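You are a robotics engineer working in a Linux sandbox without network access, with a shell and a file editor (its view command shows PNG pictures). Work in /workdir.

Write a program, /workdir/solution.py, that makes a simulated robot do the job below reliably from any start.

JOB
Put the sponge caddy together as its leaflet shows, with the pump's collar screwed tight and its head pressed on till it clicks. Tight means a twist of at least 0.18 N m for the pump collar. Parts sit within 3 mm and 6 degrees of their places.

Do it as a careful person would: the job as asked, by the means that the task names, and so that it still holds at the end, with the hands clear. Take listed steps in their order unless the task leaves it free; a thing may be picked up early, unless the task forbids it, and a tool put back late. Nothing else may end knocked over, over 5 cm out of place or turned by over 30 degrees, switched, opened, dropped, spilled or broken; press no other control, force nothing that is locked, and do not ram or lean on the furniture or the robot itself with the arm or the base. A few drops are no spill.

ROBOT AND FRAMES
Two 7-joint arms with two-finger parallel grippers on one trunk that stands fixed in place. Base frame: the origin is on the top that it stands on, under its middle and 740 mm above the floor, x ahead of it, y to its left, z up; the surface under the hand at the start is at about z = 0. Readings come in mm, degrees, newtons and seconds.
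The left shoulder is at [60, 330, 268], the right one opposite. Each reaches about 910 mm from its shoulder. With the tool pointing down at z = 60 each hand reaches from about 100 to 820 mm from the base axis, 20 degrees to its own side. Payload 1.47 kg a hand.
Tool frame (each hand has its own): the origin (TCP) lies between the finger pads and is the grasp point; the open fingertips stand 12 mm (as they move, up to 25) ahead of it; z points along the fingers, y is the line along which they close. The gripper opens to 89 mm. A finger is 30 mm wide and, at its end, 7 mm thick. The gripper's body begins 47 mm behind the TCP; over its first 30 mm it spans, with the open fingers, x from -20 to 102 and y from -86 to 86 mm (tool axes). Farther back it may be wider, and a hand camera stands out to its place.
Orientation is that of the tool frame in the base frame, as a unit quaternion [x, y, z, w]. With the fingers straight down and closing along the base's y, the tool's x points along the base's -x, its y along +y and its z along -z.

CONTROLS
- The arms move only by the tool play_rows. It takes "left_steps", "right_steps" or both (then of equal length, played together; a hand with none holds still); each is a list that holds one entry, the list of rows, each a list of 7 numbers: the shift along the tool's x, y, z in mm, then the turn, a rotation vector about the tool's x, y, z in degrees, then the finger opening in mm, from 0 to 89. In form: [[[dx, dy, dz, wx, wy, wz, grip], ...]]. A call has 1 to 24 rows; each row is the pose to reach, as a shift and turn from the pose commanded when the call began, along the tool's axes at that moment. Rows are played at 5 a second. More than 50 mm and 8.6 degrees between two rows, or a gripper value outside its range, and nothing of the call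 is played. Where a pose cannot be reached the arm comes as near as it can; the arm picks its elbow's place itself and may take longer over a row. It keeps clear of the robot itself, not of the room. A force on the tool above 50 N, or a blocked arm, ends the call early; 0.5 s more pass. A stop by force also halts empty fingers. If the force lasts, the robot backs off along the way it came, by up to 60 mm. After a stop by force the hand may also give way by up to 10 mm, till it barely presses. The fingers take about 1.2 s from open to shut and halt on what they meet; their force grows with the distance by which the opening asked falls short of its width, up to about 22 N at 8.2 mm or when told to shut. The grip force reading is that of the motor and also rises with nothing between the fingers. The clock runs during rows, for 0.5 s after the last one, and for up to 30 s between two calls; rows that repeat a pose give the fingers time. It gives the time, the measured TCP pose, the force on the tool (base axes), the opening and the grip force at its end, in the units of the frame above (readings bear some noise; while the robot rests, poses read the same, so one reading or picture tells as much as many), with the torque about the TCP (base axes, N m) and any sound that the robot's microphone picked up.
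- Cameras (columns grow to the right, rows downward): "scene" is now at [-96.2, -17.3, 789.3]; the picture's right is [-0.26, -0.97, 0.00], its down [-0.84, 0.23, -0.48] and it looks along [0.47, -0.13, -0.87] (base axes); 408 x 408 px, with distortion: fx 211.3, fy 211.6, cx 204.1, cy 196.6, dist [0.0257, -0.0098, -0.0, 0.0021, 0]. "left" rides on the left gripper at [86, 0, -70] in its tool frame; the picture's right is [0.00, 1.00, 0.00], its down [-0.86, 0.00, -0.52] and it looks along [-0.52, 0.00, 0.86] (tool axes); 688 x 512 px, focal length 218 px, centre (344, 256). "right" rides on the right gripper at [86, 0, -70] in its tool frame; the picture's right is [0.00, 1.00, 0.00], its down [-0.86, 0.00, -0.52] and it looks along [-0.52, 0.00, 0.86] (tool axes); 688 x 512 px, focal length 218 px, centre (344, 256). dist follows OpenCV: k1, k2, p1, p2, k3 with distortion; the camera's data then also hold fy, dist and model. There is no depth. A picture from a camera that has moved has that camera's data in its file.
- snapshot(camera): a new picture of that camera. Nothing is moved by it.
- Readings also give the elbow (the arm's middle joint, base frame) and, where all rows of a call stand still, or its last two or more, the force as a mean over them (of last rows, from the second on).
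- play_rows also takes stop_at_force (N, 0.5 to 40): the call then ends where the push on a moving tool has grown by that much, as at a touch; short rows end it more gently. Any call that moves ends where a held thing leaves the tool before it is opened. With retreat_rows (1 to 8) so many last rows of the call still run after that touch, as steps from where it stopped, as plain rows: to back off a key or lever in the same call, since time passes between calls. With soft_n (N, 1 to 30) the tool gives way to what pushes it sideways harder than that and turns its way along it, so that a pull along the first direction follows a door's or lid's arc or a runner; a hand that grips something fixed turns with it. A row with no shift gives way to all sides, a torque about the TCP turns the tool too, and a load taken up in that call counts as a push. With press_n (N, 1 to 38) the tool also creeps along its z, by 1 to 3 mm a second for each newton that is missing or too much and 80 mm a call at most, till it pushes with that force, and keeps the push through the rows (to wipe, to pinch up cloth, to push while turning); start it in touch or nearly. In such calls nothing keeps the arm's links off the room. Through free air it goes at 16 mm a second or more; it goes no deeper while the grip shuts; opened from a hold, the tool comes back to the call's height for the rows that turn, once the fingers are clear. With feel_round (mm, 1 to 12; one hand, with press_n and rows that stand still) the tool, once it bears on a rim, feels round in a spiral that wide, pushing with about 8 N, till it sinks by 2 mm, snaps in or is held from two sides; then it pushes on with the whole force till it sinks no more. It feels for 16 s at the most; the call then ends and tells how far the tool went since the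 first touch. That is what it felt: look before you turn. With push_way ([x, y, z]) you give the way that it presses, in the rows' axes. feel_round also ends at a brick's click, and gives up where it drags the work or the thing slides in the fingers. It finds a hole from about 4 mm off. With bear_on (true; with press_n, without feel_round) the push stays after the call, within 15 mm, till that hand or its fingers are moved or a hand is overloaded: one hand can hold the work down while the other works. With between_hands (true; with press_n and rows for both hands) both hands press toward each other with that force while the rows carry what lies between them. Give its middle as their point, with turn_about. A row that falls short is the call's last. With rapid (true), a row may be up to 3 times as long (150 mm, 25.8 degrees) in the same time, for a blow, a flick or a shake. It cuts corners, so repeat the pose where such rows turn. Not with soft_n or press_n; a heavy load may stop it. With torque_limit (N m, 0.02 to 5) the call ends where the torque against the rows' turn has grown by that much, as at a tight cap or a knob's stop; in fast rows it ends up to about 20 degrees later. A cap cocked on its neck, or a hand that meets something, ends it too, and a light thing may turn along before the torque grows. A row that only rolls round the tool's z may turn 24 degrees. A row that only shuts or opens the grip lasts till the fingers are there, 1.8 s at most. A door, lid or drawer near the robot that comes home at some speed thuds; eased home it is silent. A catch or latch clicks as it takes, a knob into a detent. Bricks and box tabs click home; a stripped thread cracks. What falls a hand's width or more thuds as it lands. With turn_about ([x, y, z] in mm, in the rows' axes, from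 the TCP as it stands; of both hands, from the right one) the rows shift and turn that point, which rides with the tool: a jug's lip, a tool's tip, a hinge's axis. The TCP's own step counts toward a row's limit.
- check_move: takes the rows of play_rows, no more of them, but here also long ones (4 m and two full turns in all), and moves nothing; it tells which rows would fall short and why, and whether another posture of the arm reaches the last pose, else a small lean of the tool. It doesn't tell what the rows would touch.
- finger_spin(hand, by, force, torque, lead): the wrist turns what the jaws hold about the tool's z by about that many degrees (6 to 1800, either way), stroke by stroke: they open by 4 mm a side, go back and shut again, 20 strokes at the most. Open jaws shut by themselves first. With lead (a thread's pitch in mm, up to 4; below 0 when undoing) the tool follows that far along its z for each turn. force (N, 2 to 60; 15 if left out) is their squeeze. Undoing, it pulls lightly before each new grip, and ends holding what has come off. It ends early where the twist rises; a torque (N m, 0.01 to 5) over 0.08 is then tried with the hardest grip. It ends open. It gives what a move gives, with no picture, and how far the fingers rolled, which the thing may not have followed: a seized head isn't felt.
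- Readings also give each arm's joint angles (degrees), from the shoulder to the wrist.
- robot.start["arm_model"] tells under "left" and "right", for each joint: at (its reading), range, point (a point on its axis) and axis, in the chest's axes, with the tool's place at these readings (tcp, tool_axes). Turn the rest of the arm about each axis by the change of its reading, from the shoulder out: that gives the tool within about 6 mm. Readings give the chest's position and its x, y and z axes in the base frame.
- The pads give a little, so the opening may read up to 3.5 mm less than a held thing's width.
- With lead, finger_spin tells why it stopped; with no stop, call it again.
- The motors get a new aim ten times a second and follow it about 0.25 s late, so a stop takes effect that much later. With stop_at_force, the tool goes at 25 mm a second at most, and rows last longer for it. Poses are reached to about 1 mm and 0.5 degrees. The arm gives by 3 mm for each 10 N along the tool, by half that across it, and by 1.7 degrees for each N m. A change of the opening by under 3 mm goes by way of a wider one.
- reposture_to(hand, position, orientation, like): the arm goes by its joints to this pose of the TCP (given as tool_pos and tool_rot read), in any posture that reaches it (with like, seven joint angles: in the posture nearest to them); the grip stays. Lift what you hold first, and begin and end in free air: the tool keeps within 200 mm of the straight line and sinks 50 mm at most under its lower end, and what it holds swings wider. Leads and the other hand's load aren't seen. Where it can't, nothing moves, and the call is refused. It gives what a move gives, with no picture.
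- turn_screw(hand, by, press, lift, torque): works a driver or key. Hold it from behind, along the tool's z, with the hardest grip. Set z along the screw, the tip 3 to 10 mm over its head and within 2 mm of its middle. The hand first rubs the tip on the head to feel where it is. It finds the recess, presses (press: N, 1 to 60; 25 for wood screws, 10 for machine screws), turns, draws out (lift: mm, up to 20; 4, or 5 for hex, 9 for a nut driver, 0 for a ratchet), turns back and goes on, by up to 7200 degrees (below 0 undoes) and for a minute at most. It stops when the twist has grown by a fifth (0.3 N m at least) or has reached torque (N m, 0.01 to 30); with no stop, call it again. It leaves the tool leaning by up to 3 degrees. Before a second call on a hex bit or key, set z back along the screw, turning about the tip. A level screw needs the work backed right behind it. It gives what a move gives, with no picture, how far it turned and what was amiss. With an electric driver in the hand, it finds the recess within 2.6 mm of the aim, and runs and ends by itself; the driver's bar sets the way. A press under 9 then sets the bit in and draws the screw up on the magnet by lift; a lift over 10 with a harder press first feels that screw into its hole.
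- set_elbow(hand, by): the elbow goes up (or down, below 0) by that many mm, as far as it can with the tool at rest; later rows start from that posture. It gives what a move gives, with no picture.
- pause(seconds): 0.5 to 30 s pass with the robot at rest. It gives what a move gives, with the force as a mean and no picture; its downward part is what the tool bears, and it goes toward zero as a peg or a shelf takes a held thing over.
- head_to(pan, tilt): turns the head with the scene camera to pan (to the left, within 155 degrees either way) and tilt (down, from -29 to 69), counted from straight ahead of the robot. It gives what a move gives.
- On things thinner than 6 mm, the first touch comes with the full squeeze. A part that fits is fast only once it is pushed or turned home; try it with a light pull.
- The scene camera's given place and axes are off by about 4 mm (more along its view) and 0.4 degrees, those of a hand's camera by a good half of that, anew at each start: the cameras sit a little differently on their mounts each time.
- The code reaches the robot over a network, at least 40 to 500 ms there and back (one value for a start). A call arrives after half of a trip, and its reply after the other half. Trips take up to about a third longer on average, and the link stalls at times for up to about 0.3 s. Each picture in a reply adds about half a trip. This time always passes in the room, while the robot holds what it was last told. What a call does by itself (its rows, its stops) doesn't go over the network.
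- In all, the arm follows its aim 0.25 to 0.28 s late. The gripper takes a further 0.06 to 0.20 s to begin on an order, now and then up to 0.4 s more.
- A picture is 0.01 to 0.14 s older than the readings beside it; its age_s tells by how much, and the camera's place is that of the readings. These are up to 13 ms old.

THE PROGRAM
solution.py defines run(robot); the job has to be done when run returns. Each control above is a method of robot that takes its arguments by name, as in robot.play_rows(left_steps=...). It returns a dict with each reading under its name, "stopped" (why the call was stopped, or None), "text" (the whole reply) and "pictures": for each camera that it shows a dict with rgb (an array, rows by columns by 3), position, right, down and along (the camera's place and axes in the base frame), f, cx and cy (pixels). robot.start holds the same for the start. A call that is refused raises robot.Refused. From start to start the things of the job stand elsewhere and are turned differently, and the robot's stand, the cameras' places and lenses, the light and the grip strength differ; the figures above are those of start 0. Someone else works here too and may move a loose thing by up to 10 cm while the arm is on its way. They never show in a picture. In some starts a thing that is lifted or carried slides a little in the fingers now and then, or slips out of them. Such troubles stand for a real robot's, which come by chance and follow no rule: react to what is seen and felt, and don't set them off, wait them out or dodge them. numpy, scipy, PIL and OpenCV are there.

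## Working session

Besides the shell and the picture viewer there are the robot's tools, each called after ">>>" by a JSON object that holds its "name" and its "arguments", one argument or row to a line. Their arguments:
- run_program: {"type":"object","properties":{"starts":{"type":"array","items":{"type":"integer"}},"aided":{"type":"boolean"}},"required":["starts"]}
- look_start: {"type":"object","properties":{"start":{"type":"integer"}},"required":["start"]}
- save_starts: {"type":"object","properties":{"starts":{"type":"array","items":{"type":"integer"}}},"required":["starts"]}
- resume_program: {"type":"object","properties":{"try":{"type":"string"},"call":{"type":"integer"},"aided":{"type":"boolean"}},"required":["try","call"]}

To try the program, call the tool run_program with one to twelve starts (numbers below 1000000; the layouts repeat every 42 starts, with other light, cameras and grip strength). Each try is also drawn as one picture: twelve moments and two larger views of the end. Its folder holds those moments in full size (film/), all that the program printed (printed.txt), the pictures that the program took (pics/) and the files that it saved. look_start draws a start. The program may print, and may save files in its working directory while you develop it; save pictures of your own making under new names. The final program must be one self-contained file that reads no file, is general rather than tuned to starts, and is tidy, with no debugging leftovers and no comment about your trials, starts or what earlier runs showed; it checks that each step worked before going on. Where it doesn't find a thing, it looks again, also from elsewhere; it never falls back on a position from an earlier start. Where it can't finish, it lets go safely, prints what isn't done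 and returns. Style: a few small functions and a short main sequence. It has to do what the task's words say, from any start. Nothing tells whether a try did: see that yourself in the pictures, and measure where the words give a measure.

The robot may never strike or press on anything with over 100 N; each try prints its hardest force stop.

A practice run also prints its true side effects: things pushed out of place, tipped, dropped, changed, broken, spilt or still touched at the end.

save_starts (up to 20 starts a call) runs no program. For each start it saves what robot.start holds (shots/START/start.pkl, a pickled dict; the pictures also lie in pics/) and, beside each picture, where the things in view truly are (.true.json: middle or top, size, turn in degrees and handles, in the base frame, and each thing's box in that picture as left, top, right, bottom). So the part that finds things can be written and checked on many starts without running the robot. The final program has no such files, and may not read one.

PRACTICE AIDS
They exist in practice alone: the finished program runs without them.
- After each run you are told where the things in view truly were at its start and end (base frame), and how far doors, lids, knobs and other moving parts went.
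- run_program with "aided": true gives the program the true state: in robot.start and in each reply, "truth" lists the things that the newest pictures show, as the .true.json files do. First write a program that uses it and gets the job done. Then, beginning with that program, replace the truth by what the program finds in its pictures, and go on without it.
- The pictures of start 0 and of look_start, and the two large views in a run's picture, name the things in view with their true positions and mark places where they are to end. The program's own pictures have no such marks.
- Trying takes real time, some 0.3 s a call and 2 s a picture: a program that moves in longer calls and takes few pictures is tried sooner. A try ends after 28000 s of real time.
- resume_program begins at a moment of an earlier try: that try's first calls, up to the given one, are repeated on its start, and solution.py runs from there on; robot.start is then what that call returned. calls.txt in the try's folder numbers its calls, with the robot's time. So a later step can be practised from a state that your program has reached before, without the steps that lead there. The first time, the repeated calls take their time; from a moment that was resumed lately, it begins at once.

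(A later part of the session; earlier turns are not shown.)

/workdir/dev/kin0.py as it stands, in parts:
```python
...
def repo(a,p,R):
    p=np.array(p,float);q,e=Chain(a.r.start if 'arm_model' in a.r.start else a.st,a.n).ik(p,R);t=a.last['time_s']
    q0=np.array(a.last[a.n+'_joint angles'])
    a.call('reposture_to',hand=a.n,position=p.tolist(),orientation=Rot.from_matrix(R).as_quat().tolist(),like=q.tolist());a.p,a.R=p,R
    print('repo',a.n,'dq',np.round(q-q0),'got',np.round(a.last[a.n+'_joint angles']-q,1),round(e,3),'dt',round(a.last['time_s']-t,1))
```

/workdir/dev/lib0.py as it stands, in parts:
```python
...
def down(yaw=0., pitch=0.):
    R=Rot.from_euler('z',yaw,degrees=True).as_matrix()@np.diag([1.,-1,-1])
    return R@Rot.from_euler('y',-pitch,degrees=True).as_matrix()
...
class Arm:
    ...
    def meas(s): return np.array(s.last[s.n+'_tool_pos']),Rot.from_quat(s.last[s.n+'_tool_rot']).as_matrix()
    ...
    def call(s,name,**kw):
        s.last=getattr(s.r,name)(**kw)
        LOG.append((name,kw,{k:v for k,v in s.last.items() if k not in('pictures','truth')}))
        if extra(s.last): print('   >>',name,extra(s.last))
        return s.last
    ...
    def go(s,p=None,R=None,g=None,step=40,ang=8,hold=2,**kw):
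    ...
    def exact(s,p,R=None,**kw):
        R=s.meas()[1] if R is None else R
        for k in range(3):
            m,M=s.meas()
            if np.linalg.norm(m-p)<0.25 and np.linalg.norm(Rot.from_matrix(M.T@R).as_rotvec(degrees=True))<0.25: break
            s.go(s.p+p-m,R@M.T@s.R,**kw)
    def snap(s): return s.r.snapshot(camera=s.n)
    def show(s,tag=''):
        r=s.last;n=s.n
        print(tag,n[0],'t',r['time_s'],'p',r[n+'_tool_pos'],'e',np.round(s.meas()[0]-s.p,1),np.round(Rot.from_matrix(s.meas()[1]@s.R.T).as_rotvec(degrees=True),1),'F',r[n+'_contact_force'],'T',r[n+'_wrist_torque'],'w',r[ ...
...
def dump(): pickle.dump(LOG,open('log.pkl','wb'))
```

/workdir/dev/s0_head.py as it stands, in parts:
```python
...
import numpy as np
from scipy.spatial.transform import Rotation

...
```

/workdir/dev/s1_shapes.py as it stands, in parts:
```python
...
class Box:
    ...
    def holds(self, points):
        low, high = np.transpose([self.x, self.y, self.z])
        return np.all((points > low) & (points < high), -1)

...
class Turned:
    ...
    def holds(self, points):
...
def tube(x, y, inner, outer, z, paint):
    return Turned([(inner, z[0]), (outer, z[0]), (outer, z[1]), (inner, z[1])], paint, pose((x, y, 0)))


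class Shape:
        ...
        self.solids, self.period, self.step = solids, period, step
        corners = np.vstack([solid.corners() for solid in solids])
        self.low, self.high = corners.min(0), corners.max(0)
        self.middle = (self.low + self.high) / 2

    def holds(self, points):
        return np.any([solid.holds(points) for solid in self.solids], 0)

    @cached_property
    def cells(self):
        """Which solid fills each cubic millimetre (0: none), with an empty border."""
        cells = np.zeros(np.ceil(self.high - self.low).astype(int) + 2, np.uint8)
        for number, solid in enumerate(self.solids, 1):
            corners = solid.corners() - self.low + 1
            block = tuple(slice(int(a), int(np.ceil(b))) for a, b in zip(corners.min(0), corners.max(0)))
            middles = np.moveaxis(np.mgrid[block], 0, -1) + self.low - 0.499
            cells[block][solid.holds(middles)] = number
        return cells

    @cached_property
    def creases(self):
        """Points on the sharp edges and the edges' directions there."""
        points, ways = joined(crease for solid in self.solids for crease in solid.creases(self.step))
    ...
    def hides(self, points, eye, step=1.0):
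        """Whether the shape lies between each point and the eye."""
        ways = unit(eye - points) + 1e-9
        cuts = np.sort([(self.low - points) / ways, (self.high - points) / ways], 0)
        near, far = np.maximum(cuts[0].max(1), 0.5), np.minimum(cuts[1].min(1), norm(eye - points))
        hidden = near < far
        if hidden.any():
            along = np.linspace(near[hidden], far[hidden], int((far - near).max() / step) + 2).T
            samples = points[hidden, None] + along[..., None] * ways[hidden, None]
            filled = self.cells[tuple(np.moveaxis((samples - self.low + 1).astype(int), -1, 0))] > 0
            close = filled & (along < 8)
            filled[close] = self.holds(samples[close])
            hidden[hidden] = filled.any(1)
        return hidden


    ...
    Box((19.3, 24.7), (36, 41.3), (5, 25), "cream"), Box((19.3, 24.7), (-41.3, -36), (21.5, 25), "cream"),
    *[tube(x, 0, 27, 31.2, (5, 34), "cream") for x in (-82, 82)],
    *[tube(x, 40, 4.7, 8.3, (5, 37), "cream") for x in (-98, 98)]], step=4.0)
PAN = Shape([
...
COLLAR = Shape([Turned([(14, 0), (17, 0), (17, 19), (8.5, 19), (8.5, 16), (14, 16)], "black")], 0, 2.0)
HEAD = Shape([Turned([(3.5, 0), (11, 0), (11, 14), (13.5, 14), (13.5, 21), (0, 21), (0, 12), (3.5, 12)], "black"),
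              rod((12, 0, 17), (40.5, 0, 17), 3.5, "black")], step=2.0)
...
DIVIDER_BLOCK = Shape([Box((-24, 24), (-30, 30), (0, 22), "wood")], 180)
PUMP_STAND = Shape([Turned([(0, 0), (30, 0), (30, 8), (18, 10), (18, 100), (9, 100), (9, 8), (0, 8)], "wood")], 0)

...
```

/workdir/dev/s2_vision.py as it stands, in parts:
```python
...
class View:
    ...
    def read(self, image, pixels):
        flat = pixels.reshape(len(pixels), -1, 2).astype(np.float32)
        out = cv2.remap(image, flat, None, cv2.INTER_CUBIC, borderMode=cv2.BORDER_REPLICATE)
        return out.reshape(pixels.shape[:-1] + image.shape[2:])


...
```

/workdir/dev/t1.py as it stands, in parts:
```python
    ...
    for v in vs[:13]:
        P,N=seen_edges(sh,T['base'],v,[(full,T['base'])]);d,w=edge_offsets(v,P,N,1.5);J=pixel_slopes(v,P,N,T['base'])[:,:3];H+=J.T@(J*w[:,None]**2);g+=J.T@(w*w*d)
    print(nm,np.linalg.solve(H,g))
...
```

View /workdir/dev/a.png

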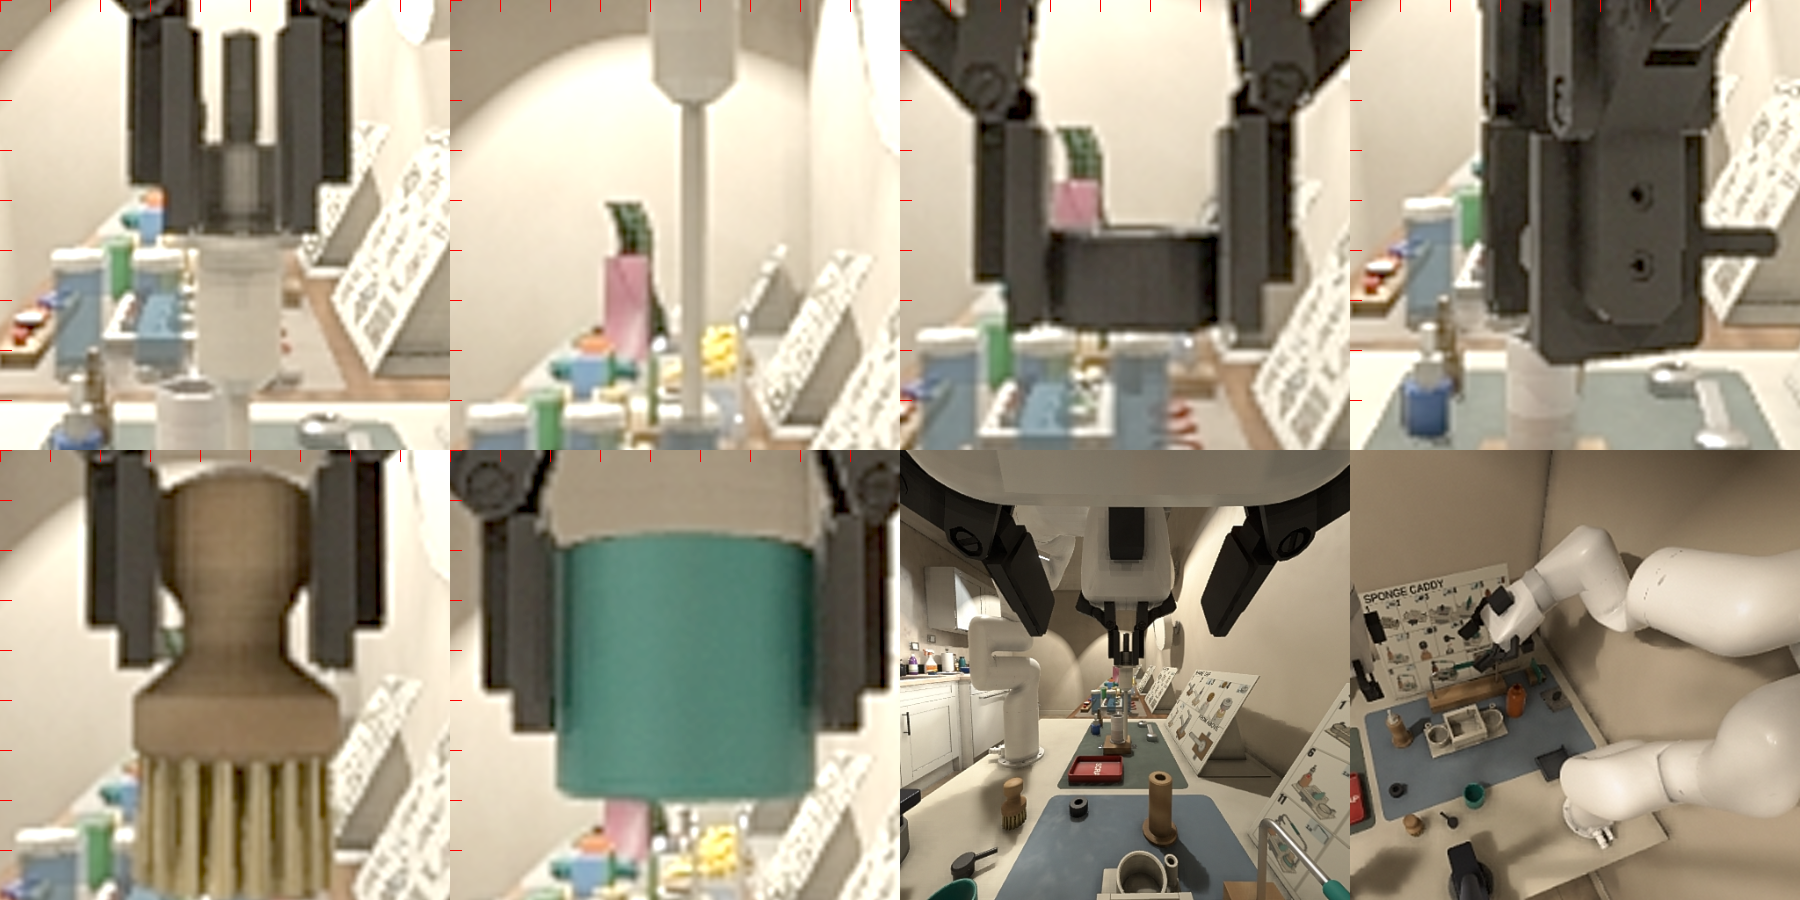

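```bash
cd /workdir/dev; sed -i 's/;d,w=edge_offsets(v,P,N,1.5);J=pixel/\n        if len(P)<2: continue\n        d,w=edge_offsets(v,P,N,1.5);J=pixel/' t1.py; python3 t1.py | tail -5
```

```text
plate [0.14 0.26 0.24]
-4 [ 0.47 -0.25  0.78]
-3 [-0.45 -0.14  0.63]
-2 [-0.21  0.39 -1.27]
-1 [ 0.09  0.36 -0.97]
```

View /workdir/dev/a.png

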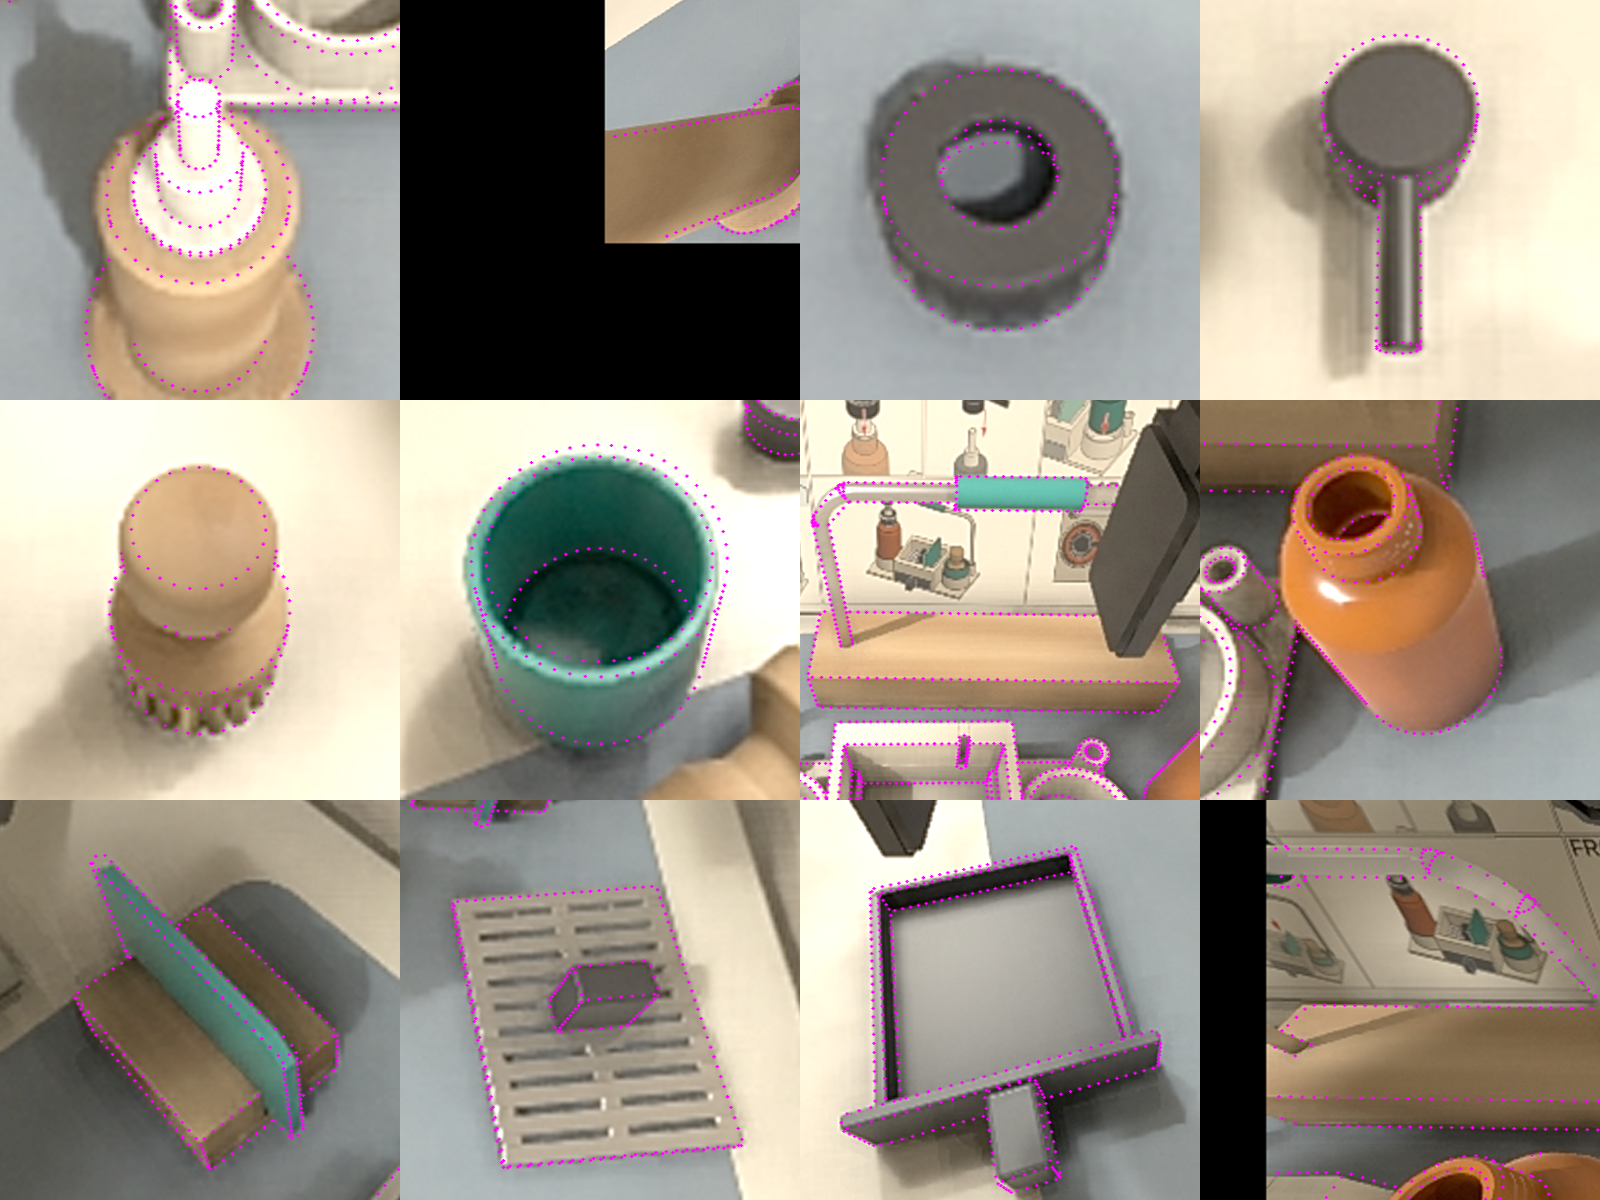

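```bash
cd /workdir/dev
python3 - <<'E'
s=open('s1_shapes.py').read()
s=s.replace('''tube(x, 0, 27, 31.2, (5, 34), "cream") for x in (-82, 82)''','''tube(x, 0, 27, 31.2, (5, 34.5), "cream") for x in (-81.5, 81.5)''').replace('tube(x, 40, 4.7, 8.3, (5, 37)','tube(x, 40.6, 4.7, 8.3, (5, 36)')
s=s.replace("(18, 10), (18, 100)","(19.5, 10), (19.5, 100)").replace("(13.5, 14), (13.5, 21), (0, 21)","(13.2, 14), (13.2, 20.3), (0, 21)")
a=s.index("            filled = self.cells[tuple");b=s.index("        return hidden")
s=s[:a]+'''            index = tuple(np.moveaxis((samples - self.low + 1).astype(int), -1, 0))
            deep = self.core[index].any(1)
            unsure = (self.cells[index] > 0) & ~deep[:, None]
            unsure[unsure] = self.holds(samples[unsure])
            hidden[hidden] = deep | unsure.any(1)
'''+s[b:]
s=s.replace('''    @cached_property
    def creases(self):
        """Points''','''    @cached_property
    def core(self):
        return ndimage.minimum_filter(self.cells > 0, 3)

    @cached_property
    def creases(self):
        """Points''')
open('s1_shapes.py','w').write(s)
s=open('s0_head.py').read().replace("from scipy.spatial","from scipy import ndimage\nfrom scipy.spatial");open('s0_head.py','w').write(s)
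E
cat >> kin0.py <<'E'
def pick(a,xy,z,yaw,g=75,lift=60):
    R=down(yaw);repo(a,(*xy,z+110),R);a.go(g=g,hold=0)
    a.go((*xy,z+25));a.exact(np.array((*xy,z+25.)),R);a.go(a.p-[0,0,25],step=10);a.show('at')
    a.go(g=0,hold=0);a.show('grip');a.off=np.r_[xy,0]-a.meas()[0]*[1,1,0];a.snap()
    a.go(a.p+[0,0,lift],step=25);a.show('lift')
def lower(a,xy,z0,z1,yaw,f=6):
    R=down(yaw);a.go((*xy,max(z0,a.p[2])),R);a.go((*xy,z0));a.exact(np.array((*xy,z0*1.)),R);a.show('above');a.snap()
    a.go(a.p+[0,0,z1-z0],step=4,stop_at_force=f,hold=0);a.show('down')
E
cat > p1.py <<'E'
def run(robot):
    L=Arm(robot,'left');Rr=Arm(robot,'right')
    repo(L,(380,200,330),down(90))
    repo(Rr,(380,-300,350),down(90))
    ring=(399.9,-31.9)
    pick(Rr,(422.3,-277.7),82,90,lift=75)
    lower(Rr,ring,125,82,90)
    Rr.go(g=70,hold=0);Rr.go(Rr.p+[0,0,120]);Rr.snap();Rr.go((380,-330,300))
    pick(L,(441.2,65.9),130,90,g=50,lift=130)
    lower(L,ring,245,140,90)
    L.go(g=40,hold=0);L.go(L.p+[0,0,60]);L.snap()
    pick(L,(286.8,114.8),27,90,g=60,lift=180)
    lower(L,ring,195,120,90)
    L.snap()
    dump()
E
sed -i "s/print('   >>',name,extra(s.last))/print('   >>',extra(s.last).split('; the commanded')[0])/" lib0.py; sed -i "s/^    print('repo'/    if 0: print('repo'/" kin0.py
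cat lib0.py kin0.py p1.py > ../solution.py
```

```text
(no output)
```

>>> {"name": "run_program", "arguments": {
  "starts": [27]
}}

```text
start 27: the program ran to its end; ended at 98 s after 62 calls; force stops 0; side effects: caddy collar is still touched; picture: runs/008_start27/film.png
truly, at the start (base frame, mm): caddy base middle [401.0, -114.0, 27.0], turned -90.0 degrees; drip pan middle [213.0, -324.0, 11.0], turned 2.0 degrees; drain grid middle [419.0, -415.0, 16.0], turned 5.0 degrees; sponge divider middle [526.0, -391.0, 30.0], turned -93.0 degrees; soap flask middle [422.0, -278.0, 56.0], turned 170.0 degrees; pump unit middle [441.0, 66.0, 76.0], turned -89.0 degrees; brush pot middle [195.0, -72.0, 24.0], turned 51.0 degrees; knob brush middle [173.0, 89.0, 40.0], turned 13.0 degrees; rail bow middle [525.0, -159.0, 75.0], turned -91.0 degrees; pump collar middle [287.0, 114.0, 10.0], turned 179.0 degrees; pump head middle [164.0, 6.0, 11.0], turned 32.0 degrees; turned pump stand middle [441.0, 66.0, 50.0], turned -89.0 degrees; leaflet middle [683.0, -154.0, 133.0], turned -91.0 degrees; long drilled block middle [526.0, -159.0, 17.0], turned -91.0 degrees; slotted block middle [526.0, -391.0, 11.0], turned -93.0 degrees
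truly, at the end (base frame, mm): caddy base middle [401.0, -114.0, 27.0], turned -90.0 degrees; drip pan middle [213.0, -324.0, 11.0], turned 2.0 degrees; drain grid middle [419.0, -415.0, 16.0], turned 5.0 degrees; sponge divider middle [526.0, -391.0, 30.0], turned -93.0 degrees; soap flask middle [400.0, -33.0, 64.0], turned 169.0 degrees; pump unit middle [399.0, -33.0, 96.0], turned -89.0 degrees; brush pot middle [195.0, -72.0, 24.0], turned 51.0 degrees; knob brush middle [173.0, 89.0, 40.0], turned 13.0 degrees; rail bow middle [525.0, -159.0, 75.0], turned -91.0 degrees; pump collar middle [400.0, -33.0, 123.0], turned 180.0 degrees; pump head middle [164.0, 6.0, 11.0], turned 32.0 degrees; turned pump stand middle [441.0, 66.0, 50.0], turned -89.0 degrees; long drilled block middle [526.0, -159.0, 17.0], turned -91.0 degrees; leaflet middle [683.0, -154.0, 133.0], turned -91.0 degrees; scrap tray middle [305.0, 250.0, 11.0], turned 0.0 degrees; slotted block middle [526.0, -391.0, 11.0], turned -93.0 degrees
at r t 20.8 p [421.6, -277.6, 82.5] e [ 0.1 -0.   0.2] [-0.2  0.1  0.2] F [-0.5, -0.2, -0.2] T [-0.03, 0.0, 0.02] w 75.2 0.1
grip r t 23.0 p [421.4, -278.1, 82.7] e [-0.1 -0.5  0.4] [ 0.1 -0.2  0.2] F [-0.5, 0.0, 0.9] T [-0.01, 0.02, -0.01] w 51.6 27.5
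lift r t 24.8 p [421.8, -277.7, 157.9] e [ 0.3 -0.1  0.6] [ 0.1 -0.2  0.2] F [0.3, 0.7, -1.2] T [0.01, -0.02, -0.02] w 51.6 27.3
above r t 32.3 p [399.8, -32.3, 125.2] e [-0.1 -0.1  0.1] [ 0.1  0.1 -0.2] F [0.8, 0.0, -0.5] T [0.03, -0.01, -0.02] w 51.6 27.4
   >> stopped in row 11 (right hand): the force on the tool changed by as much as was asked
down r t 35.3 p [399.7, -32.1, 91.0] e [0. 0. 0.] [0. 0. 0.] F [0.7, -0.4, 0.6] T [0.0, -0.01, 0.03] w 51.6 27.0
at l t 51.1 p [441.5, 66.6, 129.4] e [-0.2 -0.  -0.9] [ 0.2 -0.  -0.2] F [0.8, 0.4, 0.1] T [-0.01, 0.02, 0.0] w 49.9 0.0
grip l t 52.7 p [441.5, 66.5, 129.4] e [-0.2 -0.1 -0.9] [ 0.2 -0.2 -0.2] F [-0.1, 0.6, 0.7] T [-0.03, 0.03, 0.0] w 16.3 27.7
lift l t 55.2 p [441.8, 66.7, 260.1] e [ 0.1  0.1 -0.2] [ 0.2 -0.2 -0.2] F [-0.1, 0.4, -0.7] T [-0.02, 0.02, -0.01] w 16.3 27.6
above l t 61.8 p [399.8, -32.5, 245.5] e [ 0.4 -0.4  0.2] [ 0.  0. -0.] F [0.0, -0.2, -0.3] T [-0.01, 0.02, 0.02] w 16.3 28.4
   >> stopped in row 7 (left hand): the force on the tool changed by as much as was asked
down l t 68.8 p [399.4, -32.5, 149.4] e [0. 0. 0.] [0. 0. 0.] F [-0.1, 0.2, 0.3] T [-0.02, 0.01, 0.01] w 16.3 27.6
at l t 81.9 p [286.7, 114.2, 27.2] e [-0.4 -0.6  0.4] [ 0.2  0.  -0.3] F [0.1, 0.0, 0.0] T [0.0, 0.0, 0.02] w 59.8 0.1
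grip l t 83.3 p [286.7, 114.2, 27.2] e [-0.4 -0.6  0.4] [ 0.2  0.  -0.3] F [0.0, 0.3, -0.3] T [-0.01, 0.02, -0.01] w 34.6 27.8
lift l t 86.2 p [286.4, 114.8, 207.0] e [-0.7 -0.   0.2] [ 0.2  0.  -0.3] F [0.7, -0.3, 0.5] T [0.01, -0.04, 0.02] w 34.6 27.8
above l t 93.2 p [400.2, -32.5, 195.0] e [ 0.5 -0.4  0.1] [-0.  -0.3  0.1] F [0.2, -0.4, -0.1] T [0.01, -0.03, 0.01] w 34.6 27.9
   >> stopped in row 17 (left hand): the force on the tool changed by as much as was asked
down l t 97.5 p [399.8, -31.9, 135.3] e [0. 0. 0.] [0. 0. 0.] F [-0.9, 0.4, 0.3] T [-0.02, 0.01, 0.02] w 34.6 27.9
```

```bash
cd /workdir; ls; ls dev; cat dev/s0_head.py
```

```text
dev
pics
runs
shots
solution.py
start0
a.png
cal27.pkl
cam.py
dv.py
kin0.py
kin_t.py
leaf.png
lib0.py
p1.py
pl0.png
pl1.png
pl2.png
s0_head.py
s1_shapes.py
s2_vision.py
sc0.png
sc1.png
sc2.png
sc3.png
t1.py
tr.py
truth.txt
"""Puts the sponge caddy together in the order of its leaflet.

The hand cameras find the parts by matching edge and colour models. Every move is checked against a
height map of the table before it is made. Each part is looked at again before it is gripped, in the
fingers, and in its place. Lengths are in mm and angles in degrees; a pose is a 4 x 4 matrix.
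"""
from dataclasses import dataclass
from functools import cached_property

import cv2
import numpy as np
from scipy import ndimage
from scipy.spatial.transform import Rotation

UP = np.array([0.0, 0.0, 1.0])


class Failed(Exception):
    """A step did not work."""


# ---------------------------------------------------------------- poses

def pose(xyz=(0, 0, 0), yaw=0.0, rot=None):
    out = np.eye(4)
    out[:3, :3] = spin(UP, yaw) if rot is None else rot
    out[:3, 3] = xyz
    return out


def spin(axis, angle):
    """The rotation about a unit axis, for one angle or an array of them."""
    k = np.cross(np.eye(3), axis)
    a = np.radians(angle)[..., None, None]
    return np.eye(3) + np.sin(a) * k + (1 - np.cos(a)) * (k @ k)


def rotation(vector):
    return Rotation.from_rotvec(vector, degrees=True).as_matrix()


def rotvec(matrix):
    return Rotation.from_matrix(matrix).as_rotvec(degrees=True)


def inv(frame):
    return np.linalg.inv(frame)


def apply(frame, points):
    return np.asarray(points, float) @ np.swapaxes(frame[..., :3, :3], -1, -2) + frame[..., None, :3, 3]


def shifted(frame, by):
    out = frame.copy()
    out[..., :3, 3] += by
    return out


def nudged(frame, steps, basis):
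    """The frame shifted and turned by steps (..., 6) along and about the axes of the pose basis."""
    steps = np.asarray(steps, float)
    move = np.zeros(steps.shape[:-1] + (4, 4))
    move[..., :3, :3], move[..., :3, 3], move[..., 3, 3] = rotation(steps[..., 3:]), steps[..., :3], 1
    return basis @ move @ inv(basis) @ frame


def yaw_of(frame):
    return np.degrees(np.arctan2(frame[..., 1, 0] - frame[..., 0, 1], frame[..., 0, 0] + frame[..., 1, 1]))


def wrap(angle, period=360):
    return (angle + period / 2) % period - period / 2


def norm(vectors):
    return np.linalg.norm(vectors, axis=-1)


def unit(vectors):
    return vectors / np.maximum(norm(vectors), 1e-9)[..., None]


def lattice(*axes):
    return np.stack(np.meshgrid(*axes, indexing="ij"), -1).reshape(-1, len(axes)).astype(float)


def span(reach, step):
    count = int(round(reach / step))
    return step * np.arange(-count, count + 1)
```

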